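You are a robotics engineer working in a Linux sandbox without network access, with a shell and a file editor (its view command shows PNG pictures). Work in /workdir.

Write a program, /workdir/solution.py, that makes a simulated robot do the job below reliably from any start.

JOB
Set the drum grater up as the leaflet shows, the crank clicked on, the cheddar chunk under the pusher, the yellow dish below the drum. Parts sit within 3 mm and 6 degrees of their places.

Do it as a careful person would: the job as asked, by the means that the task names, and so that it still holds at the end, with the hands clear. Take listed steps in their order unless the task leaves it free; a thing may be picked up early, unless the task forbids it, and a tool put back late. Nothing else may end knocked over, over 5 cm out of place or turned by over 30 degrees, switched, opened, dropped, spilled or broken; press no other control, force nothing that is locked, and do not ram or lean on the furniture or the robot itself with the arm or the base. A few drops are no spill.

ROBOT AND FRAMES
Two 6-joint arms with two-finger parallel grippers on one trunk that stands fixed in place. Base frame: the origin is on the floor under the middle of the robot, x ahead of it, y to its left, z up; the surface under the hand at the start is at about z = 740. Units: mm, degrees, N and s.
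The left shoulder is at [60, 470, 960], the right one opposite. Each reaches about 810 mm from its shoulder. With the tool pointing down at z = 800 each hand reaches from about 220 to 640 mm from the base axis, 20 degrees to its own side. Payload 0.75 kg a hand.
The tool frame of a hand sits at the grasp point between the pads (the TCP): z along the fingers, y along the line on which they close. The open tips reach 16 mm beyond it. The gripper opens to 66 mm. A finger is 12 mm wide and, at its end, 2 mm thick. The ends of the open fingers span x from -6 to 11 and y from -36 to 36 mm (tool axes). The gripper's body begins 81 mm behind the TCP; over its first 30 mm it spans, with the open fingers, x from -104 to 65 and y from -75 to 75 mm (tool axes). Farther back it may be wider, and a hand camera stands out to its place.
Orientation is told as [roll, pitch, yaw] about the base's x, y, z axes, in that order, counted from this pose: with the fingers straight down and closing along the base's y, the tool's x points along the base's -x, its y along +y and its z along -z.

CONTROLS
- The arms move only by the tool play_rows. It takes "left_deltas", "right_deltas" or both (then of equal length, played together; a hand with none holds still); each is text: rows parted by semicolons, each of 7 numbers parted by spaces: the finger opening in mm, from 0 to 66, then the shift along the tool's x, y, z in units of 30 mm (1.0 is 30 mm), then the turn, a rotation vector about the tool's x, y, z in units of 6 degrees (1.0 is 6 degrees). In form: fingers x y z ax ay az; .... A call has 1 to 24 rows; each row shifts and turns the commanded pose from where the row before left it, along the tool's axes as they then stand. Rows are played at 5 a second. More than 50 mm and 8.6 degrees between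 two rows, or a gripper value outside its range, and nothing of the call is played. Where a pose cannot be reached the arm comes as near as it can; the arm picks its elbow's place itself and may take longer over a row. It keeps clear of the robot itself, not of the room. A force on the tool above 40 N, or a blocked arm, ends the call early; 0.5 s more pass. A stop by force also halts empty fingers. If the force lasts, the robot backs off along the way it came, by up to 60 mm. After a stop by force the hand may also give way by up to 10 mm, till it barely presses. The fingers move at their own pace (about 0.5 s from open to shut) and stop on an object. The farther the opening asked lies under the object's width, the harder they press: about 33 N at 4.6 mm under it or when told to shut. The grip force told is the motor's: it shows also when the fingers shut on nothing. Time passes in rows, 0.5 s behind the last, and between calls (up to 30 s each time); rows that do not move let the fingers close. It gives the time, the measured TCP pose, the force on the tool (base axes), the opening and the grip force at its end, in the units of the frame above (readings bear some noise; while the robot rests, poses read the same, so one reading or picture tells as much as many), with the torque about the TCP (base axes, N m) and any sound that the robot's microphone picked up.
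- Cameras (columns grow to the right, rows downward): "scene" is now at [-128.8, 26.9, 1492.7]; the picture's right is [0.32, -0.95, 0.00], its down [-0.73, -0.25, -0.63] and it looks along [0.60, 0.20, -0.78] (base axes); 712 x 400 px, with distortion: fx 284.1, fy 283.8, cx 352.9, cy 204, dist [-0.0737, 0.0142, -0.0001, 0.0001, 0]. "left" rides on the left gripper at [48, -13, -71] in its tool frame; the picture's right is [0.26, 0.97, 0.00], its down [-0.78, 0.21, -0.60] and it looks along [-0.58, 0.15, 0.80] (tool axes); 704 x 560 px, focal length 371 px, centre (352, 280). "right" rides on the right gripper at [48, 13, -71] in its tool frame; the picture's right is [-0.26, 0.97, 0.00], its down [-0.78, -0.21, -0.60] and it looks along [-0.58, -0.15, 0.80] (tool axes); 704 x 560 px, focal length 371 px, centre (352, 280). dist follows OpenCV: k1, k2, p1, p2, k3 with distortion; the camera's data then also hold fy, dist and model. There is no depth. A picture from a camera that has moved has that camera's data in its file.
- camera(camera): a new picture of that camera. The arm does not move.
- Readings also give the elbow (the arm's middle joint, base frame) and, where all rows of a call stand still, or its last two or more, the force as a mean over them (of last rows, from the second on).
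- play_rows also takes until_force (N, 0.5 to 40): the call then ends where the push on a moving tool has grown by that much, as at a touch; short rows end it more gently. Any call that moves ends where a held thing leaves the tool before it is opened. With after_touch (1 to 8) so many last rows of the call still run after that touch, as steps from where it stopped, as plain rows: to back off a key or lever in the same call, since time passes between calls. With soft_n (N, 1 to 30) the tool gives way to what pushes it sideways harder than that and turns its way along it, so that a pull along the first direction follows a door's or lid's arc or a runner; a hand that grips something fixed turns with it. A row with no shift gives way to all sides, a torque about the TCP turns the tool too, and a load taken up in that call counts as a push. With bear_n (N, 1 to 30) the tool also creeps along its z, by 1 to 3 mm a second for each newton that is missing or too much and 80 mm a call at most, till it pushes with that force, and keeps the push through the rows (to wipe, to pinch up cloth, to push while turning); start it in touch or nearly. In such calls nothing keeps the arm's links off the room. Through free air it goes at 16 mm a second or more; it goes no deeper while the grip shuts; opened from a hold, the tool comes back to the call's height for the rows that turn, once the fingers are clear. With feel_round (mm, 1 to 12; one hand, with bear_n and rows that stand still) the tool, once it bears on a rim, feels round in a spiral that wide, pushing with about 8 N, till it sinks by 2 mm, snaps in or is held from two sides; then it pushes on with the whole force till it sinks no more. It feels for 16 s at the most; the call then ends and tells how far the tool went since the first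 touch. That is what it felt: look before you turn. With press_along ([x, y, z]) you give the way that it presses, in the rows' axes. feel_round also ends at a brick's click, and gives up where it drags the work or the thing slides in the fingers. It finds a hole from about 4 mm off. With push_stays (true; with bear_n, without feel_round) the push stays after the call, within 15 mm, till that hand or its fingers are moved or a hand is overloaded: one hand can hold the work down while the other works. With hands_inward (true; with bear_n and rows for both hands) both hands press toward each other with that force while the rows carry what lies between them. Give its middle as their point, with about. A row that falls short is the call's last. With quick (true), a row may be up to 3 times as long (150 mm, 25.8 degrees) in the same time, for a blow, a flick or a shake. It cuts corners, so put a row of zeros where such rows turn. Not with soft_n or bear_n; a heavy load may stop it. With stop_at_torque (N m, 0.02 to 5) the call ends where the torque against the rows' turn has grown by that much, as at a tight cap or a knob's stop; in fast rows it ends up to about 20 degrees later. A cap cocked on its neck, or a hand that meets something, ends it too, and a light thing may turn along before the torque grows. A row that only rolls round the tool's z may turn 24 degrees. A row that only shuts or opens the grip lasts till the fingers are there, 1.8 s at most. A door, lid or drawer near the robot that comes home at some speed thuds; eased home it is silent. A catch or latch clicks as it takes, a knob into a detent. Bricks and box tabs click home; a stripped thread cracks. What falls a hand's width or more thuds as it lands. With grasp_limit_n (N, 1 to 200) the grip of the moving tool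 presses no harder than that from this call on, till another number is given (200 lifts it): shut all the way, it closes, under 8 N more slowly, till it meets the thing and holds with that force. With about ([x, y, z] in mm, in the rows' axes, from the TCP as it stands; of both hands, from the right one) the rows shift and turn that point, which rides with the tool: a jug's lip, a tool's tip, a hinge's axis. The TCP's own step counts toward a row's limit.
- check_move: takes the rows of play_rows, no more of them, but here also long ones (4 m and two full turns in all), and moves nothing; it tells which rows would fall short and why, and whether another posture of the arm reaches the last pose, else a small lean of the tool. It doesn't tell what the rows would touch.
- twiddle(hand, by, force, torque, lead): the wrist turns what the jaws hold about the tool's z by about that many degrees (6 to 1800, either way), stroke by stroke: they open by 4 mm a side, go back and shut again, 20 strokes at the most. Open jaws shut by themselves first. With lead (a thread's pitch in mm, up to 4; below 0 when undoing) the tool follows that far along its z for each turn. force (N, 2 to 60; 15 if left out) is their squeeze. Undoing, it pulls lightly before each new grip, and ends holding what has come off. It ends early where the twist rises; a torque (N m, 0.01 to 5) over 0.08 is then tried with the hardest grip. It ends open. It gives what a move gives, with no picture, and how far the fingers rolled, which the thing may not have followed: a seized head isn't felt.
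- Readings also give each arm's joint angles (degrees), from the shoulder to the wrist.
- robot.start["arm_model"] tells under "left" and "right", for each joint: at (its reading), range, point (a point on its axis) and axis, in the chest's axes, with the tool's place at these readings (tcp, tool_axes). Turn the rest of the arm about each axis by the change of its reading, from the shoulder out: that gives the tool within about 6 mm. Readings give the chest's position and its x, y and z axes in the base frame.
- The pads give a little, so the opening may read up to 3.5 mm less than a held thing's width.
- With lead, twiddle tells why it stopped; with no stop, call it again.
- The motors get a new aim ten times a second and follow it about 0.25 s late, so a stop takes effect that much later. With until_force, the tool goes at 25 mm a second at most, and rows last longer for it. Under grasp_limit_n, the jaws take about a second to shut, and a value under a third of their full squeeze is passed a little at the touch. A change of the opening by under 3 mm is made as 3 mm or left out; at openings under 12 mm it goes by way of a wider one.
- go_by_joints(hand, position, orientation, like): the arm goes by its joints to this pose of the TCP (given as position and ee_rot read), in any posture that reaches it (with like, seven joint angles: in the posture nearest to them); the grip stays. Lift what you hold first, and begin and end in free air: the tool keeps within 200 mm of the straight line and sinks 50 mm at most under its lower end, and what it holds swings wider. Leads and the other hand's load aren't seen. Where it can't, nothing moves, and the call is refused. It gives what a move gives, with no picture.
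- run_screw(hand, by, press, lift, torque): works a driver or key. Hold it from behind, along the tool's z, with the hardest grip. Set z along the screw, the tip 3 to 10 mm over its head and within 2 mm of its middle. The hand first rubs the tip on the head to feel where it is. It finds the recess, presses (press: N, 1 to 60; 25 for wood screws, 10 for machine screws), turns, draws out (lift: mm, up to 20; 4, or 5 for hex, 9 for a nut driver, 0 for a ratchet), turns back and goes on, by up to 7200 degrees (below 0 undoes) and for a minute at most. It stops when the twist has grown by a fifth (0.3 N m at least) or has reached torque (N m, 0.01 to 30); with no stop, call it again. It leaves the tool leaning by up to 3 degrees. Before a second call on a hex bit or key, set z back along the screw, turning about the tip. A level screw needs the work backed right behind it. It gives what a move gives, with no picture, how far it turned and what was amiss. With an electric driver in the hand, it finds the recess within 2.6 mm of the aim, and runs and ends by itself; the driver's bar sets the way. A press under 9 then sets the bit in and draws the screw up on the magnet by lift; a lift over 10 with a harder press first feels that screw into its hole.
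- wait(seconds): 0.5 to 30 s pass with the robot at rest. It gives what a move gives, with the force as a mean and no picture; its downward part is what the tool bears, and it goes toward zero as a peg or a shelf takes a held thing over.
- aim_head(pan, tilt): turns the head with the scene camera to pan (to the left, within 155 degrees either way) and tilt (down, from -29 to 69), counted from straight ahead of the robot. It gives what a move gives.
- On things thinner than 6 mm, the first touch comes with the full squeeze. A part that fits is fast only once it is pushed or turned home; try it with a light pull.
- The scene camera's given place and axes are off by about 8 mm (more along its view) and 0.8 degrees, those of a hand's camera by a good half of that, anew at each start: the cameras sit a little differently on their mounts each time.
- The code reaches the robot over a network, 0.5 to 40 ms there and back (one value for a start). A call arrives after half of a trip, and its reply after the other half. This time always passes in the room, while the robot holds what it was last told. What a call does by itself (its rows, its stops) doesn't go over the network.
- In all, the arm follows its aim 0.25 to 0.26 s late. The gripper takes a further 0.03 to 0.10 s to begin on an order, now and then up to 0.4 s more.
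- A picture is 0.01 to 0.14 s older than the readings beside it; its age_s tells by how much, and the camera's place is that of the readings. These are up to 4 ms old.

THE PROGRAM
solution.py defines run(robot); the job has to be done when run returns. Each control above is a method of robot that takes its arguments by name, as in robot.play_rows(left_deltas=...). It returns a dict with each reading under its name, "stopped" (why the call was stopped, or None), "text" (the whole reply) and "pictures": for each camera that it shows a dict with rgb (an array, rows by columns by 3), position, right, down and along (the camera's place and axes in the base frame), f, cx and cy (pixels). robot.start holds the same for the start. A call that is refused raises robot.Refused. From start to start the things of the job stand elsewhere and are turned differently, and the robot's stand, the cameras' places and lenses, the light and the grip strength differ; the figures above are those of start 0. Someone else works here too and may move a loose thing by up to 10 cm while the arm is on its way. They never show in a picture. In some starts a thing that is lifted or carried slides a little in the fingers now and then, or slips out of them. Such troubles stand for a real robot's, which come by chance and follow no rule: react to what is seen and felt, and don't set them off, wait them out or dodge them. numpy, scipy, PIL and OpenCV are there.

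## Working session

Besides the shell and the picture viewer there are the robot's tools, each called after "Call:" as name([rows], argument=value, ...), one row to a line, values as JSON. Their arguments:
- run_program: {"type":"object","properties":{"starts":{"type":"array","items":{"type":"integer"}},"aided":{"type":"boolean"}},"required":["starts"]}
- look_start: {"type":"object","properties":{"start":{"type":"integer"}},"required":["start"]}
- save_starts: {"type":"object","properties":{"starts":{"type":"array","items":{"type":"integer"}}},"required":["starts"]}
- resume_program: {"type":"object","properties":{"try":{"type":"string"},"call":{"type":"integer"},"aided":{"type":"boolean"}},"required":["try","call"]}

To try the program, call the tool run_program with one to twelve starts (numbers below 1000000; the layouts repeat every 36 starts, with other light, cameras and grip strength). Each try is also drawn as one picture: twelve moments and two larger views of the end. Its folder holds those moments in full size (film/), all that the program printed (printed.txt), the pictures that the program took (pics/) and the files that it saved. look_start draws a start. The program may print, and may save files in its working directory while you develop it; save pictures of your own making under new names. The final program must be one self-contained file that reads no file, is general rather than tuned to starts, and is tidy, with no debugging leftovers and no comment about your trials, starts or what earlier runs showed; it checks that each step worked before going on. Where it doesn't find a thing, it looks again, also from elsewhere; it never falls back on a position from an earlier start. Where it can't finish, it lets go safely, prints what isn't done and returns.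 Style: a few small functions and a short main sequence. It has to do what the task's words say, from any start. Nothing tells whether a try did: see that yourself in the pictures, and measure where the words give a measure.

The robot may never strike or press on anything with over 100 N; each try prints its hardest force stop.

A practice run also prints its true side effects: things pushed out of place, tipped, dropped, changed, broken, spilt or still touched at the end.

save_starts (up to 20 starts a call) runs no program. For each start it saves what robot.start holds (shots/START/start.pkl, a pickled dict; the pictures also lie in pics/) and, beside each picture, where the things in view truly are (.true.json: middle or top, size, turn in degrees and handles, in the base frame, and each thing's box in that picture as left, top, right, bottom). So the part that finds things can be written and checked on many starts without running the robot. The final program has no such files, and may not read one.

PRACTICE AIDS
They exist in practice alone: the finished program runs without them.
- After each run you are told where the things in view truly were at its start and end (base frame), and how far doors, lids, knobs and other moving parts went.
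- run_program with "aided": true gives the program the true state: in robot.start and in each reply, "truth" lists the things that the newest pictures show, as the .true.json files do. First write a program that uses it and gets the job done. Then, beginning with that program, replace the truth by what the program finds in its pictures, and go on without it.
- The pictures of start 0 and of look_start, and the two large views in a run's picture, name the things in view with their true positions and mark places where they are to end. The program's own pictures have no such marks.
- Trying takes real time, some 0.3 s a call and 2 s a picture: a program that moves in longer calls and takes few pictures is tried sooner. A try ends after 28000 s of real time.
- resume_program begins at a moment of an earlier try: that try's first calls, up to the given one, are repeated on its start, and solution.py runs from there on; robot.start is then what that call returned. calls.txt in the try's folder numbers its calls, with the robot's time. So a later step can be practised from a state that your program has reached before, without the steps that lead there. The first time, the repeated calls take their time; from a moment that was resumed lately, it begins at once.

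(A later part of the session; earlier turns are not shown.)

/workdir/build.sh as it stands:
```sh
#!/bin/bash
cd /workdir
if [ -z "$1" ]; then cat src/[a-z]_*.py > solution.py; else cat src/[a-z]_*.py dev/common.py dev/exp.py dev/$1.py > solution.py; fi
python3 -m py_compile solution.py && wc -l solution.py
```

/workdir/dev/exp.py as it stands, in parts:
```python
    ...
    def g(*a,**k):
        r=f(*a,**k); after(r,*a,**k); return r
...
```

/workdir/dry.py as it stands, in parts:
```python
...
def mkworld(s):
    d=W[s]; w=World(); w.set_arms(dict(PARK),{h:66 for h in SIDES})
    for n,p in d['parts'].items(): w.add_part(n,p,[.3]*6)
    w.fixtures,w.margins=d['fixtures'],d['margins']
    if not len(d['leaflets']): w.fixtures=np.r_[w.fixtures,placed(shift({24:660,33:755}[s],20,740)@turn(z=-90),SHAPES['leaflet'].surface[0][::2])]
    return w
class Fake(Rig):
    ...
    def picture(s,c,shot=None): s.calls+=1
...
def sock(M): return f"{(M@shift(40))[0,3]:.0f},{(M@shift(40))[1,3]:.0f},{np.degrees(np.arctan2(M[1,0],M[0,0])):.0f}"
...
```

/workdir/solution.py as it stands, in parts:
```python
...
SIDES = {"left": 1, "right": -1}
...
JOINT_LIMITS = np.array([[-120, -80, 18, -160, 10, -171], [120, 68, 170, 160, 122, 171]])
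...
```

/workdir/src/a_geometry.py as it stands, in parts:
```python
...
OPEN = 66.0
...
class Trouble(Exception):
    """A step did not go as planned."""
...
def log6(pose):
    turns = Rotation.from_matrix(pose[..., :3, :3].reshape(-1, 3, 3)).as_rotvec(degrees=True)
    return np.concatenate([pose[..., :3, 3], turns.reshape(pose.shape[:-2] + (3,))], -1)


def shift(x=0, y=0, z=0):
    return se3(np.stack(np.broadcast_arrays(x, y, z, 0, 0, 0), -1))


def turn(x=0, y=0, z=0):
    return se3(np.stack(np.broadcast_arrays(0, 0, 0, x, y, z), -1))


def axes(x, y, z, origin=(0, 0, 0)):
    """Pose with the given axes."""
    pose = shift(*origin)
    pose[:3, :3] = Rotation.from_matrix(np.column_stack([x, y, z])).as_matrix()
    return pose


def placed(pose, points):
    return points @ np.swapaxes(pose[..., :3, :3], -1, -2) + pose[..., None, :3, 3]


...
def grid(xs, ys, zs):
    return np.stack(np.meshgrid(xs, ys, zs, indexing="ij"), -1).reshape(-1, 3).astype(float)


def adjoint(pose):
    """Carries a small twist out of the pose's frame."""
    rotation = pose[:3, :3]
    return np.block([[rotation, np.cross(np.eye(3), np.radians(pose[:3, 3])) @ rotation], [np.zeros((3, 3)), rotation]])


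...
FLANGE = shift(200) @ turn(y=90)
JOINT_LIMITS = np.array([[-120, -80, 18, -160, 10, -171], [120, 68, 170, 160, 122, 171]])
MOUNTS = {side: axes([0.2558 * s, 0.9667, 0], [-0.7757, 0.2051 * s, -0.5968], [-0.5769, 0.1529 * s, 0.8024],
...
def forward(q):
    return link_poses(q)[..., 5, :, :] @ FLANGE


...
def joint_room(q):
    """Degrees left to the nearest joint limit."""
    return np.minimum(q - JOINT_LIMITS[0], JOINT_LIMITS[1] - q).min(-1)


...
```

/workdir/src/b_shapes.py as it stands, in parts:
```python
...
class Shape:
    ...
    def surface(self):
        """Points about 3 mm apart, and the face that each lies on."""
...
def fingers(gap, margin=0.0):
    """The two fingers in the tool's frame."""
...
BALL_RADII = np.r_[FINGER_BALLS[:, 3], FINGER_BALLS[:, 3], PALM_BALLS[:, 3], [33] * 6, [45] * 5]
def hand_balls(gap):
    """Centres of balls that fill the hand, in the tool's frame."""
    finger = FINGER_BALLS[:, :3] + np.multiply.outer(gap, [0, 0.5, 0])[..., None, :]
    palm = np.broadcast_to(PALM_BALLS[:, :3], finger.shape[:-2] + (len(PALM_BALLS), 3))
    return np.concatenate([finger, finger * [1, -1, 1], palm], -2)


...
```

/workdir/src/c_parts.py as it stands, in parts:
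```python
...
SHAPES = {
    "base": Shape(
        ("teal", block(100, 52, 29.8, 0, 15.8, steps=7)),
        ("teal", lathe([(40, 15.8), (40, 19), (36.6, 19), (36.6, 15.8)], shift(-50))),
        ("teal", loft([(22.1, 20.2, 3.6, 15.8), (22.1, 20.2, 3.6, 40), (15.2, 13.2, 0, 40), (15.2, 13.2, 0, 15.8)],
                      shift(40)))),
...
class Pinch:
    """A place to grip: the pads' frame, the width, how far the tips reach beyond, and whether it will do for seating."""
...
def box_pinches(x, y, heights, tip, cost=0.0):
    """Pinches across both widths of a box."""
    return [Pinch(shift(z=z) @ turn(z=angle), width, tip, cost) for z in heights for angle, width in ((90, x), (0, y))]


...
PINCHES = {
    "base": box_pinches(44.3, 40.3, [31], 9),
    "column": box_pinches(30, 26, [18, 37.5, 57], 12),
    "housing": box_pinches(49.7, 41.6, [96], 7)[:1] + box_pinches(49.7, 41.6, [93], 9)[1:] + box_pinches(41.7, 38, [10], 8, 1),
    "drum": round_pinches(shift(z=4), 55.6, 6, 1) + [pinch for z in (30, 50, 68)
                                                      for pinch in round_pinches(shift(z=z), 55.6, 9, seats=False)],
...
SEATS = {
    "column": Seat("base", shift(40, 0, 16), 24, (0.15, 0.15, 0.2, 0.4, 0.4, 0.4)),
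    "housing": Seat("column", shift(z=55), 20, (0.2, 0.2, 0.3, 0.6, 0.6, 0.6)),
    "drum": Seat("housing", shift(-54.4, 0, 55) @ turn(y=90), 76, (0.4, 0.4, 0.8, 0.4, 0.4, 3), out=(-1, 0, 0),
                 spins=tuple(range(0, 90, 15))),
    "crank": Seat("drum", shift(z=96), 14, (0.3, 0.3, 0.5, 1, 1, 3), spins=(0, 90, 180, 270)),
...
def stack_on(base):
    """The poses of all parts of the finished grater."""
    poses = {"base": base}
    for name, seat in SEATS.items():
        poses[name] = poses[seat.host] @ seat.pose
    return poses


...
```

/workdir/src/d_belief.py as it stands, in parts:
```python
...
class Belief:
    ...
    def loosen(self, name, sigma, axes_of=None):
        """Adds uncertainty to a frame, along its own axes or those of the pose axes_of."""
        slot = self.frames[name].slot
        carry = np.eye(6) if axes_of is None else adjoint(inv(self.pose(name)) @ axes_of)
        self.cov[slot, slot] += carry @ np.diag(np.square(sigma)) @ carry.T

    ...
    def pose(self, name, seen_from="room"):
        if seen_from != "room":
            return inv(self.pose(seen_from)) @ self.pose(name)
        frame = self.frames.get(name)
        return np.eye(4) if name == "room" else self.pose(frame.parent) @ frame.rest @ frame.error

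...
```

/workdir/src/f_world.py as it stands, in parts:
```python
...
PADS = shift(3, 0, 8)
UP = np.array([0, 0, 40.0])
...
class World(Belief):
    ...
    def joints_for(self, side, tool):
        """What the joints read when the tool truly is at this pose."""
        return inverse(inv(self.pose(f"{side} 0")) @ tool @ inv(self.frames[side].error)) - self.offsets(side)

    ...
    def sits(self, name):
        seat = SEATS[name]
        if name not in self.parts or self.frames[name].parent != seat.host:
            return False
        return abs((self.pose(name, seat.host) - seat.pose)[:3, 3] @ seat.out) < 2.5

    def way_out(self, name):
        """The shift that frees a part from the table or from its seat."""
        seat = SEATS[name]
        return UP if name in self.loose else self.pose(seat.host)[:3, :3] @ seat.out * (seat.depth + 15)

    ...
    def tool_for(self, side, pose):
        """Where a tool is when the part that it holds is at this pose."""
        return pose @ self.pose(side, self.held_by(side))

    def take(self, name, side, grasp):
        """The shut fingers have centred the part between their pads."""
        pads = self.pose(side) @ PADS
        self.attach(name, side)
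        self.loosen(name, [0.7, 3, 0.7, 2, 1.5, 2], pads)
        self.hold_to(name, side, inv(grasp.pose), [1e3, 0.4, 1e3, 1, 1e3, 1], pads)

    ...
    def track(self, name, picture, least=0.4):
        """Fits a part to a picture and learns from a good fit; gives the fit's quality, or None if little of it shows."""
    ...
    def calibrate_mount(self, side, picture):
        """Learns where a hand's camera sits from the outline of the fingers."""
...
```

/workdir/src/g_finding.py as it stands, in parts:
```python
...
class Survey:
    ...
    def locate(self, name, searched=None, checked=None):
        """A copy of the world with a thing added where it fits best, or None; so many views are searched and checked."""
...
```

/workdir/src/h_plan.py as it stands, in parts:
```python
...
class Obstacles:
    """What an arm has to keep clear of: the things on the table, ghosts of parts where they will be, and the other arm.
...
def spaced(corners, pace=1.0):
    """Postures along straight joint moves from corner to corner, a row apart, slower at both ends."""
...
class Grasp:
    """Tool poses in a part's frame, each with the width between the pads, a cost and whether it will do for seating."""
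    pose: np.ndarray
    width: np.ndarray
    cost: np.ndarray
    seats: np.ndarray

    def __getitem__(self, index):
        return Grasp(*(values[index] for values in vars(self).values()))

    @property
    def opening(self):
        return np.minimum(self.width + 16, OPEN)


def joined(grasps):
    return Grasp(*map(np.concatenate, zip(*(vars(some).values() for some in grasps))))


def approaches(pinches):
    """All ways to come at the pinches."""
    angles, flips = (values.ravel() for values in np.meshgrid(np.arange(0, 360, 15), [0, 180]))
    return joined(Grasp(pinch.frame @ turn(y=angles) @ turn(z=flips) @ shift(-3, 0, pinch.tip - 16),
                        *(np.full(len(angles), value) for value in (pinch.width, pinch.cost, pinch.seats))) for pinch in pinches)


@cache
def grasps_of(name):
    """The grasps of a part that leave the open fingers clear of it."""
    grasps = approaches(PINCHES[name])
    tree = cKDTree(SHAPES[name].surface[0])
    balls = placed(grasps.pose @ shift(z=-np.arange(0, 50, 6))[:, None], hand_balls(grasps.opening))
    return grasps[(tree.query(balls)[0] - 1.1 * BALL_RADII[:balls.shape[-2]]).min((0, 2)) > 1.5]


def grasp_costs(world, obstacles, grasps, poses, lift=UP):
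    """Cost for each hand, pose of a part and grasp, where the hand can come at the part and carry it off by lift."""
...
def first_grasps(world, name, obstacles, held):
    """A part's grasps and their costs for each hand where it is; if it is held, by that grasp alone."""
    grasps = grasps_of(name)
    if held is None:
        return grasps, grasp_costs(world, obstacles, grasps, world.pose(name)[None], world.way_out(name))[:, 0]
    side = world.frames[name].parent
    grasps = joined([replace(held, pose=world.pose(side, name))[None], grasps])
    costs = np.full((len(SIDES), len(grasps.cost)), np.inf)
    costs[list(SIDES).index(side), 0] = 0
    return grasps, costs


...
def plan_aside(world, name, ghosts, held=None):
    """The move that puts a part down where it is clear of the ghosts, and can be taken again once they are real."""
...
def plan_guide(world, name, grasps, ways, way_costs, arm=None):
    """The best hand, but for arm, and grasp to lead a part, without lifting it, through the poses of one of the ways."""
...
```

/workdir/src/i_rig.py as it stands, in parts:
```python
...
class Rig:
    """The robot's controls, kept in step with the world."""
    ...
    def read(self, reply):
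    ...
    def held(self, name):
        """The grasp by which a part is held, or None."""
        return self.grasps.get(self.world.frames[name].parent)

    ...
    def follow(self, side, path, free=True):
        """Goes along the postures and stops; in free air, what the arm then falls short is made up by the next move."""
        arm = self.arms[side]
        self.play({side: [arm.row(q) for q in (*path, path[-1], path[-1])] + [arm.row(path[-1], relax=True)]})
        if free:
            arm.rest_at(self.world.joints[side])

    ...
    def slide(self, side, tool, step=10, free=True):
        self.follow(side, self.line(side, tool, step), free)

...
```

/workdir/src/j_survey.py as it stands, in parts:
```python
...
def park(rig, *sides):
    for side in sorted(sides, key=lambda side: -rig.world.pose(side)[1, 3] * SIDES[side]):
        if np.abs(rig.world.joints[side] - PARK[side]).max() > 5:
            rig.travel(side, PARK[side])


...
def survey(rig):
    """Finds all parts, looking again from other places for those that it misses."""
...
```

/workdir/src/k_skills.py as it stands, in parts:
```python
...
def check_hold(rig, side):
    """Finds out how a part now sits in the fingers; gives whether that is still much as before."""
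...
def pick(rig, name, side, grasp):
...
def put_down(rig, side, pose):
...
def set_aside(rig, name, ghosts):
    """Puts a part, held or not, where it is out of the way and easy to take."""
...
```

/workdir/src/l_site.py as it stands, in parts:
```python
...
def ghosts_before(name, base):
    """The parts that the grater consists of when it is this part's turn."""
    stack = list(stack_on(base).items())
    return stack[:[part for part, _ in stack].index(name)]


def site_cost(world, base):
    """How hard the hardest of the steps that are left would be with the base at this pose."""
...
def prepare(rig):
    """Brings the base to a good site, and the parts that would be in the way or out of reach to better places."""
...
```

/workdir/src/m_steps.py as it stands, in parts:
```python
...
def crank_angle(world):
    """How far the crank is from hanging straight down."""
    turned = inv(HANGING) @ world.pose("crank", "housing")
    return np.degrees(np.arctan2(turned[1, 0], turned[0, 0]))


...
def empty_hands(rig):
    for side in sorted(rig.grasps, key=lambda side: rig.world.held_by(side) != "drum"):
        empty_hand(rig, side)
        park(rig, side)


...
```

```bash
cd /workdir && python3 -c "
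import pickle
st=pickle.load(open('shots/0/start.pkl','rb'))
for j in st['arm_model']['left']['joints'] if 'joints' in st['arm_model']['left'] else st['arm_model']['left'].items(): print(j)
"; cat kin.py | head -40; ls runs dev old; cat dev/e4.py
```

```text
('at', [60.66, 17.94, 0.0, 67.26, 0.09, 96.21, 60.39])
('range', [[-175.0, 175.0], [-104.0, 70.0], [0.0, 0.0], [2.0, 178.0], [-175.0, 175.0], [-105.0, 126.0], [-175.0, 175.0]])
('point', [[60.0, 470.0, -48.0], [60.0, 470.0, 0.0], [60.0, 470.0, 0.0], [133.0, 340.1, 267.1], [230.7, 166.4, 283.8], [279.5, 79.5, 292.2], [278.1, 81.6, 187.5]])
('axis', [[0.0, 0.0, -1.0], [0.8717, 0.4901, 0.0], [0.0, 0.0, 0.0], [0.8717, 0.4901, 0.0], [-0.4883, 0.8686, -0.0837], [0.8718, 0.4899, -0.0016], [0.0134, -0.0206, 0.9997]])
('slides', [False, False, False, False, False, False, False])
('tcp', [276.9, 83.6, 92.5])
('tool_axes', [[-0.9999, 0.0039, 0.0127], [0.0042, 0.9998, 0.0206], [-0.0126, 0.0206, -0.9997]])
from fitdev import *
import sys
D=pickle.load(open('D.pkl','rb'))
def log6(E): return np.r_[E[:3,3],Rot.from_matrix(E[:3,:3]).as_rotvec(degrees=True)]
def ad(M):
    R,p=M[:3,:3],M[:3,3]; K=np.array([[0,-p[2],p[1]],[p[2],0,-p[0]],[-p[1],p[0],0]])*np.pi/180
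    return np.block([[R,K@R],[np.zeros((3,3)),R]])
J6=[0,1,3,4,5,6]
def axes(h,q):
    A,B,C,Dm=fk(h,q,True); s=-SIDE[h]
    return [(shoulder(h),np.array([0,0,s])),(A[:3,3],A[:3,1]),(B[:3,3],B[:3,1]),(C[:3,3],s*B[:3,0]),(C[:3,3],C[:3,1]),(C[:3,3],s*C[:3,0])],(A,B,C,Dm)
def grav(h,q):
    ax,(A,B,C,Dm)=axes(h,q); ms=[(1,xf(A,np.array([20,0,200.])),.8),(2,xf(B,np.array([150,0,0.])),.6),(4,xf(C,np.array([40,0,0.])),.2),(5,xf(Dm,np.array([-10,0,-110.])),.7)]
    return np.array([sum(np.cross(c-p,[0,0,-9.81e-3*m])@a for k,c,m in ms if k>=j) for j,(p,a) in enumerate(ax)])
def design(o,feats):
    h=o['h']; Tm=toolpose(o['r'],h); q=ik(h,Tm); ax,fr=axes(h,q); Cn=inv(campose(o['pic']))
    Cn=inv(Tm@MT[h])
    Jq=np.stack([ad(Cn)@np.r_[np.cross(p,a)*np.pi/180,a] for p,a in ax],1); g=grav(h,q); dq=(ik(h,o['cmd'])-q)[J6]
    cols=[Jq,np.eye(6)]; sig=[[.5,.7,1,3,3,4],[4,4,4,.5,.5,.5]]
    if 'g' in feats: cols.append(Jq[:,1:]*g[1:]); sig.append([.2,.3,1,1,3])
    if 'sg' in feats: cols.append(Jq[:,1:]*np.tanh(g[1:]/np.array([.3,.2,.1,.1,.05]))); sig.append([.5,.5,1,1,1])
    if 'b' in feats: cols.append(Jq*np.tanh(dq/.3)); sig.append([.3]*6)
    if 'base' in feats: cols.append(ad(Cn@T(p=shoulder(h)))); sig.append([2,2,2,.3,.3,.3])
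    if 'len' in feats: cols.append(np.stack([np.r_[Cn[:3,:3]@v,0,0,0] for v in (fr[0][:3,2],fr[1][:3,0],fr[1][:3,1])],1)); sig.append([2,2,2])
    if 'sc' in feats: cols.append(Jq*np.radians(q[J6]-[45,30,80,0,60,0])); sig.append([.5]*6)
    if 'ecc' in feats: cols+= [Jq*np.sin(np.radians(q[J6])),Jq*np.cos(np.radians(q[J6]))]; sig+=[[.5]*6]*2
    if 'ecc2' in feats: cols+= [Jq*np.sin(2*np.radians(q[J6])),Jq*np.cos(2*np.radians(q[J6]))]; sig+=[[.5]*6]*2
    return np.hstack(cols),np.concatenate(sig),log6(Cn@inv(o['C'])),Cn,Jq,g,dq,q
MT={h:np.array(m) for h,m in dict(left=[[0.2558,-0.7757,-0.5769,48],[0.9667,0.2051,0.1529,-12.7],[0,-0.5968,0.8024,-71],[0,0,0,1]],right=[[-0.2558,-0.7757,-0.5769,48],[0.9667,-0.2051,-0.1529,12.7],[0,-0.5968,0.8024,-71],[0,0,0,1]]).items()}
for h in MT: MT[h][:3,:3]=Rot.from_matrix(MT[h][:3,:3]).as_matrix()
def fitall(feats,verbose=0,reinit=False):
    loo=[]
    for s in (24,15,12):
        for h in SIDE:
            V=[o for o in D if o['s']==s and o['h']==h]; X=[design(o,feats) for o in V]; w=np.array([o['q']>.3 for o in V])*1.+1e-4
            Ws=[inv(inv(o['H']/20+np.eye(6)*1e-3)+np.diag([.3,.3,.3,.1,.1,.1])**2) for o in V]
            def solve(w):
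                return np.linalg.solve(sum(k*x[0].T@W@x[0] for x,W,k in zip(X,Ws,w))+np.diag(X[0][1]**-2.),sum(k*x[0].T@W@x[2] for x,W,k in zip(X,Ws,w)))
            for it in range(15):
                th=solve(w); r=np.array([x[2]-x[0]@th for x in X]); m=np.array([e@W@e for e,W in zip(r,Ws)]); w=1/(1+m/(3*np.median(m)))**2
dev:
common.py
e1.py
e2.py
e3.py
e4.py
exp.py
survey.py

old:
p_fric.py
p_hand.py
p_tour.py

runs:
002_start1
004_start0
005_start0
006_start0
007_start4
008_start12
008_start15
008_start24
009_start24
010_start36
010_start37
010_start38
011_start51
011_start54
011_start59
012_start51
012_start54
013_start51
014_start51
015_start51
016_start51
017_start51
018_start51
019_start51
020_start51
021_start51
def dev(robot):
    rig=resume(robot,'017_start51','housing'); w=rig.world
    w.fixtures=np.r_[w.fixtures,grid(np.arange(404,470,6),np.arange(349,395,6),757)]
    steps(rig,'drum crank turned cheddar chute pusher dish')
```

```bash
cd /workdir && cat > t.py <<'E'
from dry import *
for s,n in [(30,'column'),(28,'crank'),(0,'base')]:
    w=mkworld(s); P=w.pose(n); g=grasps_of(n); tools=P@g.pose
    print(n,len(g.cost))
    for h in SIDES:
        q=w.joints_for(h,tools); jr=joint_room(q); 
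        for k in np.argsort(-jr)[:4]: print(h,q[k].round(),tools[k,:3,2].round(2),tools[k,:3,3].round(),g.width[k])
E
OMP_NUM_THREADS=1 python3 t.py
```

```text
column 288
left [-32.  69.  42. -68.  47.  91.] [ 0.11 -0.86 -0.5 ] [577.  -7. 802.] 26
left [-31.  70.  42. -69.  47. -87.] [ 0.11 -0.86 -0.5 ] [576.  -4. 796.] 26
left [-32.  72.  40. -69.  46.  93.] [ 0.11 -0.86 -0.5 ] [577.  -7. 782.] 26
left [-31.  72.  41. -70.  46. -86.] [ 0.11 -0.86 -0.5 ] [576.  -4. 777.] 26
right [ 52.  63.  56. -76.  39.  99.] [ 0.86  0.11 -0.5 ] [575.  -9. 802.] 30
right [ 52.  63.  57. -78.  39. -79.] [ 0.86  0.11 -0.5 ] [572. -10. 796.] 30
right [  50.   64.   46.  -44.   44. -111.] [ 0.7   0.09 -0.71] [572. -10. 798.] 30
right [ 50.  64.  44. -43.  45.  67.] [ 0.7   0.09 -0.71] [576.  -9. 802.] 30
crank 498
left [-47.  60.  69.  96.  19.  10.] [ 0.75 -0.33 -0.57] [564.  19. 756.] 22.0
left [-36.  60.  62. -51.  23. 162.] [ 0.34 -0.63 -0.7 ] [566.  22. 758.] 22.0
left [-36.  61.  61. -51.  24. -18.] [ 0.34 -0.63 -0.7 ] [572.  25. 758.] 22.0
left [-45.  61.  76. 147.  27. 133.] [ 0.8  -0.46 -0.39] [567.  25. 756.] 22.0
right [  52.   70.   44.  -57.   38. -121.] [ 0.76  0.14 -0.63] [564.  15. 755.] 22.0
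right [ 52.  71.  42. -55.  39.  57.] [ 0.76  0.14 -0.63] [567.  18. 760.] 22.0
right [ 39.  73.  65. 159.  45. -92.] [ 0.59  0.81 -0.08] [569.   9. 753.] 22.0
right [ 40.  73.  66. 160.  46.  88.] [ 0.59  0.81 -0.08] [565.  13. 752.] 22.0
base 20
left [ -35.   65.   48.  -48.   43. -105.] [ 0.11 -0.7  -0.71] [550.  -2. 774.] 40.3
left [-33.  65.  57. -80.  41. -74.] [ 0.14 -0.86 -0.5 ] [550.  -2. 772.] 40.3
left [-36.  65.  46. -47.  44.  73.] [ 0.11 -0.7  -0.71] [551.  -6. 778.] 40.3
left [ -31.   70.   58. -104.   49.  -52.] [ 0.15 -0.95 -0.26] [550.  -2. 770.] 40.3
right [  43.   77.   12.   -0.   91. -146.] [-0. -0. -1.] [548.  -9. 778.] 44.3
right [ 43.  77.  12.   0.  91. 124.] [-0.  0. -1.] [551. -12. 778.] 40.3
right [ 43.  77.  12.  -0.  91. -56.] [-0.  0. -1.] [551.  -6. 778.] 40.3
right [43. 77. 12.  0. 91. 34.] [-0. -0. -1.] [554.  -9. 778.] 44.3
```

```bash
cd /workdir && cat > t.py <<'E'
from dry import *
JOINT_LIMITS[1,1]=74
for s in range(36):
    w=mkworld(s); out=[]
    for n in SEATS:
        if n not in w.parts: out.append(n[:3]+'?'); continue
        c=first_grasps(w,n,Obstacles(w,[n]),None)[1].min()
        if c>2: 
            c2=first_grasps(w,n,Obstacles(w,w.parts),None)[1].min()
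            out.append(f"{n[:3]}({w.pose(n)[0,3]:.0f},{w.pose(n)[1,3]:.0f}) {c:.1f}/{c2:.1f}")
    g=grasps_of('base'); cb=grasp_costs(w,Obstacles(w,['base']),g,w.pose('base')[None]).min(); cb2=grasp_costs(w,Obstacles(w,w.parts),g,w.pose('base')[None]).min()
    sc=site_cost(w,w.pose('base'))
    if out or sc>2: print(s,sock(w.pose('base')),f"site {sc:.1f} base {cb:.1f}/{cb2:.1f}",' '.join(out),flush=True)
E
OMP_NUM_THREADS=1 python3 t.py
cat > dev/e5.py <<'E'
def dev(robot):
    rig=Rig(robot); w=rig.world
    q0=w.joints['right']
    for sh in (64,67,68,69,70,71,73):
        for q in ([30,sh,30,0,60,0],[30,sh,15,0,60,0]):
            q=np.array(q,float); path=forward(np.linspace(q0,q,21))
            rows=';'.join('66 '+' '.join(f'{v:.4f}' for v in log6(inv(a)@b)/[30,30,30,6,6,6]) for a,b in zip(path,path[1:]))
            r=robot.check_move(right_deltas=rows); print(q,r['text'][:150].replace('\n','|'))
E
./build.sh e5
```

```text
2 527,181,94 site 3.8 base 0.0/0.0 
3 516,48,-74 site inf base 0.0/0.0 
5 557,-79,-115 site 1.8 base 0.7/0.7 hou(608,133) 4.3/2.3
8 574,-31,-78 site inf base 1.2/1.1 
9 629,-6,0 site inf base inf/inf cra(645,-167) inf/inf
10 529,55,14 site inf base 0.1/0.1 
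15 489,0,-89 site 1.1 base 0.0/0.0 cra(605,123) inf/inf
16 474,77,102 site 1.2 base 0.1/0.1 cra(551,233) inf/0.8
17 527,-1,-80 site 1.1 base 0.0/0.0 che(604,182) inf/0.2
20 501,8,-2 site inf base 0.0/0.0 
27 535,-20,-90 site 1.2 base 0.7/0.6 col(653,2) inf/inf
28 619,157,25 site inf base 0.3/0.3 cra(570,-58) inf/2.9
33 584,-103,-90 site 2.5 base inf/inf 
35 417,73,164 site 2.1 base 0.0/0.0 
2074 solution.py
```

Call:
run_program(starts=[0], aided=true)

```text
start 0: the program ran to its end; ended at 0 s after 14 calls; force stops 0; side effects: none; picture: runs/022_start0/film.png
truly, at the start (base frame, mm): grater base middle [551.0, -9.0, 760.0], turned 99.0 degrees; grater column middle [348.0, -106.0, 777.0], turned 136.0 degrees; grater housing middle [582.0, 184.0, 790.0], turned 103.0 degrees; shredding drum middle [433.0, -71.0, 795.0], turned 1.0 degrees; cheddar chunk middle [615.0, -249.0, 761.0], turned 172.0 degrees; feed chute middle [494.0, -252.0, 770.0], turned -68.0 degrees; food pusher middle [570.0, -191.0, 773.0], turned 180.0 degrees; yellow dish middle [406.0, 197.0, 761.0], turned -33.0 degrees; grater crank middle [347.0, -199.0, 752.0], turned 104.0 degrees; cinnamon tin middle [485.0, 320.0, 748.0], turned 0.0 degrees
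truly, at the end (base frame, mm): grater base middle [551.0, -9.0, 760.0], turned 99.0 degrees; grater column middle [348.0, -106.0, 777.0], turned 136.0 degrees; grater housing middle [582.0, 184.0, 790.0], turned 103.0 degrees; shredding drum middle [433.0, -71.0, 795.0], turned 1.0 degrees; cheddar chunk middle [615.0, -249.0, 761.0], turned 172.0 degrees; feed chute middle [494.0, -252.0, 770.0], turned -68.0 degrees; food pusher middle [570.0, -191.0, 773.0], turned 180.0 degrees; yellow dish middle [406.0, 197.0, 761.0], turned -33.0 degrees; grater crank middle [347.0, -199.0, 752.0], turned 104.0 degrees; cinnamon tin middle [485.0, 320.0, 748.0], turned 0.0 degrees
[30. 64. 30.  0. 60.  0.] every row is in reach
[30. 64. 15.  0. 60.  0.] every row is in reach
[30. 67. 30.  0. 60.  0.] every row is in reach
[30. 67. 15.  0. 60.  0.] every row is in reach
[30. 68. 30.  0. 60.  0.] every row is in reach
[30. 68. 15.  0. 60.  0.] every row is in reach
[30. 69. 30.  0. 60.  0.] every row is in reach
[30. 69. 15.  0. 60.  0.] every row is in reach
[30. 70. 30.  0. 60.  0.] every row is in reach
[30. 70. 15.  0. 60.  0.] right hand would fall short: row 20 (row 20: joint 2 at its end (1 is at the shoulder); short by 5.0 mm and 1.0 degrees; no clear posture reaches the 
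[30. 71. 30.  0. 60.  0.] every row is in reach
[30. 71. 15.  0. 60.  0.] every row is in reach
[30. 73. 30.  0. 60.  0.] right hand would fall short: row 20 (row 20: joint 2 at its end (1 is at the shoulder); short by 10.0 mm and 1.0 degrees; no clear posture reaches the
[30. 73. 15.  0. 60.  0.] right hand would fall short: row 20 (row 20: joint 2 at its end (1 is at the shoulder); short by 9.0 mm and 1.0 degrees; no clear posture reaches the
```

```bash
cd /workdir && python3 - <<'E'
import re
def sub(f,a,b,n=1):
    s=open(f).read(); assert a in s,(f,a); open(f,'w').write(s.replace(a,b) if n==0 else s.replace(a,b,n))
sub('src/a_geometry.py','[120, 68, 170, 160, 122, 171]','[120, 74, 170, 160, 122, 171]')
f='src/h_plan.py'
sub(f,'''    """Tool poses in a part's frame, each with the width between the pads, a cost and whether it will do for seating."""
    pose: np.ndarray
    width: np.ndarray
    cost: np.ndarray
    seats: np.ndarray
''','''    """Tool poses in a part's frame, each with the width between the pads, a cost and whether it will do for seating.

    A grasp with a skew stands at that angle to the part's faces, and the part turns to suit the shutting fingers.
    """
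    pose: np.ndarray
    width: np.ndarray
    cost: np.ndarray
    seats: np.ndarray
    skew: np.ndarray
''')
sub(f,'np.minimum(self.width + 16, OPEN)','np.minimum(self.width + 16 + 0.6 * np.abs(self.skew), OPEN)')
sub(f,'''                        *(np.full(len(angles), value) for value in (pinch.width, pinch.cost, pinch.seats))) for pinch in pinches)


@cache
def grasps_of(name):
    """The grasps of a part that leave the open fingers clear of it."""
    grasps = approaches(PINCHES[name])
    tree = cKDTree(SHAPES[name].surface[0])
    balls = placed(grasps.pose @ shift(z=-np.arange(0, 50, 6))[:, None], hand_balls(grasps.opening))
    return grasps[(tree.query(balls)[0] - 1.1 * BALL_RADII[:balls.shape[-2]]).min((0, 2)) > 1.5]
''','''                        *(np.full(len(angles), value) for value in (pinch.width, pinch.cost, pinch.seats, 0)))
                  for pinch in pinches)


def clear_of(name, grasps):
    """Those of the grasps that leave the open fingers clear of the part."""
    tree = cKDTree(SHAPES[name].surface[0])
    balls = placed(grasps.pose @ shift(z=-np.arange(0, 50, 6))[:, None], hand_balls(grasps.opening))
    return grasps[(tree.query(balls)[0] - 1.1 * BALL_RADII[:balls.shape[-2]]).min((0, 2)) > 1.5]


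@cache
def grasps_of(name):
    return clear_of(name, approaches(PINCHES[name]))


def skewed_grasps(name, pose):
    """Grasps with upright pads, swung about the vertical to suit an arm that has to stretch for the part."""
    grasps, skews = grasps_of(name), np.array([-28, -14, 14, 28])
    tools = pose @ grasps.pose
    upright = np.flatnonzero((np.abs(tools[:, 2, 1]) < 0.2) & (tools[:, 2, 2] < -0.2))
    some, skews = grasps[np.repeat(upright, len(skews))], np.tile(skews, len(upright))
    pads = shift(*(pose @ some.pose @ PADS)[:, :3, 3].T)
    swung = inv(pose) @ pads @ turn(z=skews) @ inv(pads) @ pose @ some.pose
    return clear_of(name, Grasp(swung, some.width, some.cost + np.abs(skews) / 7, np.zeros(len(skews), bool), skews))
''')
sub(f,'''    grasps = grasps_of(name)
    if held is None:
        return grasps, grasp_costs(world, obstacles, grasps, world.pose(name)[None], world.way_out(name))[:, 0]
''','''    grasps, pose = grasps_of(name), world.pose(name)
    if held is None:
        costs = grasp_costs(world, obstacles, grasps, pose[None], world.way_out(name))[:, 0]
        if costs.min() > 3 and world.frames[name].parent == "room":
            grasps = joined([grasps, skewed_grasps(name, pose)])
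            costs = grasp_costs(world, obstacles, grasps, pose[None], world.way_out(name))[:, 0]
        return grasps, costs
''')
sub('src/f_world.py','''return UP if name in self.loose else self.pose(seat.host)''','''return UP if name in self.loose else self.pose(seat.host)''')
sub('src/f_world.py','''        seat = SEATS[name]
        return UP if name in self.loose else self.pose(seat.host)[:3, :3] @ seat.out * (seat.depth + 15)
''','''        if self.frames[name].parent == "room":
            return UP * (name != "base")
        seat = SEATS[name]
        return self.pose(seat.host)[:3, :3] @ seat.out * (seat.depth + 15)
''')
E
cat > t.py <<'E'
from dry import *
for s in (2,3,5,8,9,10,15,16,17,20,27,28,33,35):
    w=mkworld(s); out=[]
    for n in w.parts:
        g,c=first_grasps(w,n,Obstacles(w,[n]),None)
        if c.min()>2: 
            c2=first_grasps(w,n,Obstacles(w,w.parts),None)[1].min()
            out.append(f"{n[:3]}({w.pose(n)[0,3]:.0f},{w.pose(n)[1,3]:.0f}) {c.min():.1f}/{c2:.1f} sk{g.skew[c.min(0).argmin()]}")
    base=w.pose('base'); stack=stack_on(base); cs=[]
    for name in w.undone:
        grasps, entry = grasps_of(name), stack[SEATS[name].host][:3, :3] @ SEATS[name].entry
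        obstacles = Obstacles(w, w.parts, ghosts=ghosts_before(name, base))
        c = grasp_costs(w, obstacles, grasps[grasps.seats], stack[name][None], entry).min((1, 2))
        if c.min()>1.5 or name in('drum','crank'): cs.append(f'{name[:3]}{c.round(1)}')
    print(s,sock(w.pose('base')),*cs,'||',' '.join(out),flush=True)
E
OMP_NUM_THREADS=1 python3 t.py
```

```text
2 527,181,94 dru[1.3 3.8] cra[0.4 inf] || 
3 516,48,-74 dru[1.1 inf] cra[inf inf] || 
5 557,-79,-115 dru[1.8 inf] cra[inf 0.4] || 
8 574,-31,-78 dru[1.3 3.9] cra[inf inf] || 
9 629,-6,0 col[inf inf] hou[inf 2.5] dru[1.4 1.3] cra[inf inf] che[inf 2.3] chu[inf 2.4] pus[inf 1.6] || bas(589,-6) 2.8/2.6 sk14 cra(645,-167) inf/inf sk0
10 529,55,14 dru[1.1 1.2] cra[inf inf] || 
15 489,0,-89 dru[1.1 inf] cra[inf 0.4] || cra(605,123) 2.8/2.5 sk-14
16 474,77,102 dru[inf 1.2] cra[0.4 inf] || cra(551,233) 3.0/0.8 sk28
17 527,-1,-80 dru[1.1 inf] cra[inf 0.6] || che(604,182) 2.2/0.2 sk28
20 501,8,-2 dru[1.1 1.1] cra[inf inf] || 
27 535,-20,-90 dru[1.2 inf] cra[inf 0.5] || col(653,2) inf/inf sk0
28 619,157,25 dru[1.1 inf] cra[inf inf] || cra(570,-58) inf/2.9 sk0
33 584,-103,-90 dru[2.5 2.6] cra[inf 0.5] || 
35 417,73,164 dru[1.5 2.1] cra[0.4 inf] || 
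```

```bash
cd /workdir && cat > ed.py <<'E'
def sub(f,a,b,n=1):
    import glob
    f=glob.glob(f'/workdir/src/{f}_*.py')[0] if len(f)==1 else f
    s=open(f).read(); assert a in s,(f,a); open(f,'w').write(s.replace(a,b) if n==0 else s.replace(a,b,n))
E
python3 - <<'E'
from ed import sub
sub('h','''def skewed_grasps(name, pose):
    """Grasps with upright pads, swung about the vertical to suit an arm that has to stretch for the part."""
    grasps, skews = grasps_of(name), np.array([-28, -14, 14, 28])
    tools = pose @ grasps.pose
    upright = np.flatnonzero((np.abs(tools[:, 2, 1]) < 0.2) & (tools[:, 2, 2] < -0.2))
    some, skews = grasps[np.repeat(upright, len(skews))], np.tile(skews, len(upright))
    pads = shift(*(pose @ some.pose @ PADS)[:, :3, 3].T)
    swung = inv(pose) @ pads @ turn(z=skews) @ inv(pads) @ pose @ some.pose
    return clear_of(name, Grasp(swung, some.width, some.cost + np.abs(skews) / 7, np.zeros(len(skews), bool), skews))
''','''def stretched_grasps(name, pose):
    """Grasps for an arm that has to stretch: less deep, or swung about the vertical."""
    grasps = approaches(PINCHES[name])
    tools = pose @ grasps.pose
    upright = np.flatnonzero((np.abs(tools[:, 2, 1]) < 0.2) & (tools[:, 2, 2] < -0.2))
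    index, skews, short = grid(upright, [-28, -14, 0, 14, 28], [0, 4]).T
    some, tools = grasps[index.astype(int)], tools[index.astype(int)]
    pads = shift(*(tools @ PADS)[:, :3, 3].T)
    swung = inv(pose) @ pads @ turn(z=skews) @ inv(pads) @ tools @ shift(z=-short)
    return clear_of(name, Grasp(swung, some.width, some.cost + np.abs(skews) / 7 + short / 2, skews > np.inf, skews))
''')
sub('h','skewed_grasps(name, pose)])','stretched_grasps(name, pose)])')
sub('c','''def box_pinches(x, y, heights, tip, cost=0.0):''','''def box_pinches(x, y, heights, tip, cost=0.0, seats=True):''')
sub('c','''width, tip, cost) for z in heights''','''width, tip, cost, seats) for z in heights''')
sub('c','''box_pinches(30, 26, [18, 37.5, 57], 12),''','''box_pinches(30, 26, [18, 37.5, 57], 12) + box_pinches(30, 26, [8, 67], 5, 2, False),''')
sub('c','''              Pinch(shift(34, 0, 4.5) @ turn(x=90), 9, 6, seats=False), *round''','''              *(Pinch(shift(x, y, width / 2) @ turn(x=90), width, 6, cost, False)
                for x, y, width, cost in [(34, 0, 9, 0), (34, -3, 9, 1), (34, 3, 9, 1), (0, -5, 18.9, 1), (0, 5, 18.9, 1)]),
              *round''')
E
OMP_NUM_THREADS=1 python3 t.py
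```

```text
2 527,181,94 dru[1.3 3.8] cra[0.4 inf] || 
3 516,48,-74 dru[1.1 inf] cra[inf inf] || 
5 557,-79,-115 dru[1.8 inf] cra[inf 0.4] || 
8 574,-31,-78 dru[1.3 3.9] cra[inf inf] || 
9 629,-6,0 col[inf inf] hou[inf 2.5] dru[1.4 1.3] cra[inf inf] che[inf 2.3] chu[inf 2.4] pus[inf 1.6] || bas(589,-6) 2.8/2.6 sk14.0 cra(645,-167) 2.8/2.8 sk-14.0
10 529,55,14 dru[1.1 1.2] cra[inf inf] || 
15 489,0,-89 dru[1.1 inf] cra[inf 0.4] || 
16 474,77,102 dru[inf 1.2] cra[0.4 inf] || 
17 527,-1,-80 dru[1.1 inf] cra[inf 0.6] || che(604,182) 2.2/0.2 sk28.0
20 501,8,-2 dru[1.1 1.1] cra[inf inf] || 
27 535,-20,-90 dru[1.2 inf] cra[inf 0.5] || col(653,2) 5.3/5.3 sk0.0
28 619,157,25 dru[1.1 inf] cra[inf inf] || cra(570,-58) 3.9/2.9 sk-28.0
33 584,-103,-90 dru[2.5 2.6] cra[inf 0.5] || 
35 417,73,164 dru[1.5 2.1] cra[0.4 inf] || 
```

```bash
cd /workdir && python3 - <<'E'
from ed import sub
sub('d','''    def chain(self, name):''','''    def move(self, name, step):
        """Moves a frame by a step along its own axes."""
        frame, carry = self.frames[name], adjoint(inv(step))
        frame.rest, frame.error = frame.rest @ frame.error @ step, np.eye(4)
        self.cov[frame.slot] = carry @ self.cov[frame.slot]
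        self.cov[:, frame.slot] = self.cov[:, frame.slot] @ carry.T

    def chain(self, name):''')
sub('f','''        frame = self.frames[name]
        frame.rest, frame.error = frame.rest @ frame.error @ turns[votes.argmax()], np.eye(4)
''','''        self.move(name, turns[votes.argmax()])
''')
sub('f','''[1e3, 0.4, 1e3, 1, 1e3, 1], pads)
''','''[1e3, 0.4, 1e3, 1, 1e3, 1], pads)
        pivot = shift(*pads[:3, 3])
        local = self.pose("room", name) @ pivot
        self.move(name, local @ turn(z=0.7 * grasp.skew) @ inv(local))
        self.loosen(name, [0, 0, 0, 0, 0, 0.45 * grasp.skew], pivot)
''')
sub('m','''    world.frames["drum"].rest = world.frames["drum"].rest @ turn(z=-angle)
''','''    for _ in range(2):
        world.frames["drum"].rest = world.frames["drum"].rest @ turn(z=-angle / 2)
''')
sub('m','''    for _ in range(2):
        world.frames["drum"].rest = world.frames["drum"].rest @ turn(z=-angle / 2)
''','''    world.frames["drum"].rest = world.frames["drum"].rest @ turn(z=-angle)
''')
sub('k','''    if not -6 < world.gaps[side] - grasp.width < 3:''','''    if not -6 < world.gaps[side] - grasp.width < 3 + 0.5 * abs(grasp.skew):''')
sub('k','''def pick(rig, name, side, grasp):
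    world, lift''','''def pick(rig, name, side, grasp):
    """Takes a part up; gives whether it sits in the fingers as planned."""
    world, lift''')
sub('k','''    rig.slide(side, shift(*lift) @ world.pose(side))
    check_hold(rig, side)
''','''    rig.slide(side, shift(*lift) @ world.pose(side))
    return check_hold(rig, side) and not grasp.skew
''')
sub('k','''    held = rig.held(name)
    move = plan_aside(rig.world, name, ghosts, held)
    if not held:
        pick(rig, name, move.side, move.grasp)
    put_down(rig, move.side, move.pose)
''','''    move = plan_aside(rig.world, name, ghosts, rig.held(name))
    if not rig.held(name) and not pick(rig, name, move.side, move.grasp):
        move = plan_aside(rig.world, name, ghosts, rig.held(name))
    put_down(rig, move.side, move.pose)
''')
sub('k','''        if not held:
            pick(rig, name, move.side, move.grasp)
        if move.index''','''        if not held and not pick(rig, name, move.side, move.grasp):
            continue
        if move.index''')
sub('l','''    world, grasps = rig.world, grasps_of("base")
    grasps = grasps[np.isfinite(grasp_costs(world, Obstacles(world, ["base"]), grasps, way[:1])).any((0, 1))]
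    stops = np.arange(1, len(way))
    move = plan_guide(world, "base", grasps, way[np.minimum(np.arange(len(way)), stops[:, None])], -1.5 * stops)
''','''    world, stops = rig.world, np.arange(1, len(way))
    grasps, costs = first_grasps(world, "base", Obstacles(world, ["base"]), None)
    ways = way[np.minimum(np.arange(len(way)), stops[:, None])]
    move = plan_guide(world, "base", grasps[np.isfinite(costs).any(0)], ways, -1.5 * stops)
''')
sub('l','''    world.take("base", move.side, move.grasp)
    tools = world.tool_for(move.side, way[:stops[move.index] + 1])
    rig.follow(move.side, spaced(world.joints_for(move.side, tools), 0.25))
''','''    world.take("base", move.side, move.grasp)
    rig.follow(move.side, spaced(world.joints_for(move.side, way[:stops[move.index] + 1] @ move.grasp.pose), 0.25))
''')
sub('l','''        with suppress(Stuck):
            set_aside(rig, name, ghosts)
            return name
''','''        try:
            set_aside(rig, name, ghosts)
            return name
        except Stuck as stuck:
            if rig.grasps:
                raise Trouble(stuck) from stuck
''')
sub('g','''        if (there := self.track(trial, name) > FOUND):''','''        if there := self.track(trial, name) > FOUND:''')
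sub('g','''    def locate(self, name, searched=None, checked=None):''','''    def locate(self, name, searched=None, checked=None, least=FOUND):''')
sub('g','''        best, least, spread = None, FOUND, 15 if searched else 4''','''        best, spread = None, 15 if searched else 4''')
sub('g','''            found = self.locate(name, None if world.parts else 1)''','''            seated = name in world.parts and world.frames[name].parent != "room"
            found = self.locate(name, None if world.parts else 1, least=FOUND + 0.08 * seated)''')
E
cat > src/z_main.py <<'E'
# ----------------------------------------------------------------------------------------------------------------- main

def give_up(rig):
    """Lets go of whatever the hands hold, takes them clear and tells what is not done."""
    with suppress(Trouble):
        empty_hands(rig)
        park(rig, *SIDES)
    print("Not done:", ", ".join(rig.world.undone) or "the last check")


def run(robot):
    rig = Rig(robot)
    for side in SIDES:
        rig.world.calibrate_mount(side, rig.picture(side, robot.start["pictures"][side]))
    for _ in range(16):
        try:
            empty_hands(rig)
            survey(rig)
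            if finished(rig.world):
                return print("The grater is set up.")
            if not rig.world.sits("column"):
                prepare(rig)
            assemble(rig)
        except (Trouble, robot.Refused) as trouble:
            print(f"Looking again: {trouble}.")
    give_up(rig)
E
python3 - <<'E'
from ed import sub
sub('m','''def assemble(rig):''','''def finished(world):
    return not world.undone and abs(crank_angle(world)) <= 3


def assemble(rig):''')
E
(OMP_NUM_THREADS=1 python3 dry.py $(seq 0 2 35) > d0.txt 2>&1 &  OMP_NUM_THREADS=1 python3 dry.py $(seq 1 2 35) > d1.txt 2>&1; wait); cat d0.txt d1.txt | sort -n | cut -c1-330
```

```text
0 545,31,99 ok | colL houL druR druR craR craL cheR chuR chuL pusR disL disR calls 311 19s
1 553,-62,-84 ok | colR houL druL druL !fetch(no way to take the crank and bring it there) chuR> !fetch(no way to take the crank and bring it there) craR> !fetch(no way to take the crank and bring it there) cheR> craR craR craR cheL cheR chuR pusR disL calls 362 20s
2 527,181,94 ok colL> craR> cheL> DRAG(475,50,90) | colL houL druL druR !fetch(no way to take the crank and bring it there) pusR> !fetch(no way to take the crank and bring it there) pusR> !fetch(no way to take the crank and bring it there) pusR> !fetch(no way to take the crank and bring it there) pusR> craR craL craL cheL chuL p
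3 516,48,-74 ok DRAG(475,50,-90) | colL houL houL druL druL !fetch(no way to take the crank and bring it there) pusR> craR craR craR cheL chuL pusL disL calls 337 18s
4 321,-59,179 ok | colR houL druL druL !fetch(no way to take the crank and bring it there) pusR> craR craR craL craL cheL chuR pusL disR calls 326 13s
5 557,-79,-115 ok | colR houL houR druL druL craR craR craR cheL chuR pusR disL calls 308 13s
6 586,40,-99 ok | colR colL houL houL druL druL !fetch(no way to take the crank and bring it there) chuR> craR craR cheL cheL chuL pusL disL calls 342 16s
7 485,-20,-90 ok | colR houL druL druL !fetch(no way to take the crank and bring it there) cheR> !fetch(no way to take the crank and bring it there) pusR> !fetch(no way to take the crank and bring it there) chuR> craR craR craR cheR chuR pusR disL calls 345 16s
8 574,-31,-78 ok colR> DRAG(475,-10,-105) | colL houL houL druL druL craR craR cheL chuR pusR disL calls 320 18s
9 629,-6,0 FAIL cannot make room @prepare/make_room chuL> calls 16 10s
10 529,55,14 ok DRAG(475,50,90) | colL houL druL druL craR craR craL cheR chuR pusR disR calls 306 17s
11 493,74,-89 ok | colL houL druL druL craR craR cheL chuL pusL disL calls 274 10s
12 529,89,-107 ok | colL houL druL druL craR craR TURN cheL chuR chuL pusR disL calls 304 12s
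13 502,42,-86 ok | colL houL druL druL craR craL craR cheL chuR pusR disL calls 293 13s
14 471,-125,-110 ok | colR houL druL druL craR craR cheR chuR pusR disL calls 274 11s
15 489,0,-89 ok | colL houL houL druL druL craL craL craR cheL chuL pusR disL calls 308 13s
16 474,77,102 ok | colL houL druL druR craL craL craL cheR cheL chuR pusL disL disR calls 326 19s
17 527,-1,-80 ok | colL houL druL druL craL craR TURN cheL chuR pusR pusR disL calls 305 13s
18 464,8,-88 ok | colL houL druL druL craR craR craR cheR chuL pusR disL calls 290 11s
19 485,30,-90 ok | colL houL druL druL !fetch(no way to take the crank and bring it there) pusR> !fetch(no way to take the crank and bring it there) pusR> craR craR craR cheL chuL pusL disL calls 326 14s
20 501,8,-2 ok pusR> DRAG(450,-40,-90) | colL houL druL druL craR craR cheL chuR pusL disL calls 304 15s
21 475,16,113 ok | colR houL houL druR druR craR craL craL cheL chuR pusR disR calls 308 13s
22 531,37,97 ok | colL houL druL druR !fetch(no way to take the crank and bring it there) chuR> craR craR craL TURN cheL chuL pusL disL disR calls 342 18s
23 473,2,91 ok | colR houL druL druR craR craL cheR chuR pusR disR calls 278 11s
24 486,33,-90 ok | colR houL druL druL craR craL craR cheL cheL chuL pusR disL calls 308 14s
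25 511,-37,-86 ok | colR houL druL druL !fetch(no way to take the crank and bring it there) pusR> craR craR craR cheR chuL pusR disL calls 308 13s
26 445,98,133 ok | colR houL !fetch(no way to take the drum and bring it there) disL> druL druR craR craR craL TURN cheR chuL pusL disR calls 323 21s
27 535,-20,-90 ok | colR colR houL druL druL craR craR craR cheL chuR chuR pusR disL calls 322 15s
28 619,157,25 ok craR> cheR> chuL> DRAG(494,67,95) | colL houL druL druL !fetch(no way to take the crank and bring it there) chuL> !fetch(no way to take the crank and bring it there) disL> !fetch(no way to take the crank and bring it there) disL> !fetch(no way to take the crank and bring it there) disL> !fetch(no way to take the
29 526,15,84 ok | colL houL houR druL druR craR craL cheL chuR pusR disL disR calls 312 15s
30 485,-20,-90 ok | colR houL houL druL druL !fetch(no way to take the crank and bring it there) chuR> craR craR craR cheR chuR pusR disL calls 325 13s
31 485,80,-90 ok | colL houL houL druL druL !fetch(no way to take the crank and bring it there) pusR> !fetch(no way to take the crank and bring it there) chuR> craR craR craR cheL chuL pusL disL calls 343 19s
32 534,80,-91 ok | colL houL houL druL druL craR craR craR cheL chuL pusR pusL disL calls 323 12s
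33 584,-103,-90 FAIL the steps do not come to an end @assemble | colR !fetch(no way to take the housing and bring it there) cheR> !fetch(no way to take the housing and bring it there) craR> !fetch(no way to take the housing and bring it there) craR> !fetch(no way to take the housing and bring it there) craR> !fetch(no way to tak
34 493,51,92 ok | colR houR druL druR !fetch(no way to take the crank and bring it there) pusR> craR craL craL cheL chuL pusL disL disR calls 331 17s
35 417,73,164 ok | colR houL druL druL !fetch(no way to take the crank and bring it there) pusR> craR craR craR craL cheR chuR pusL disL calls 329 17s
```

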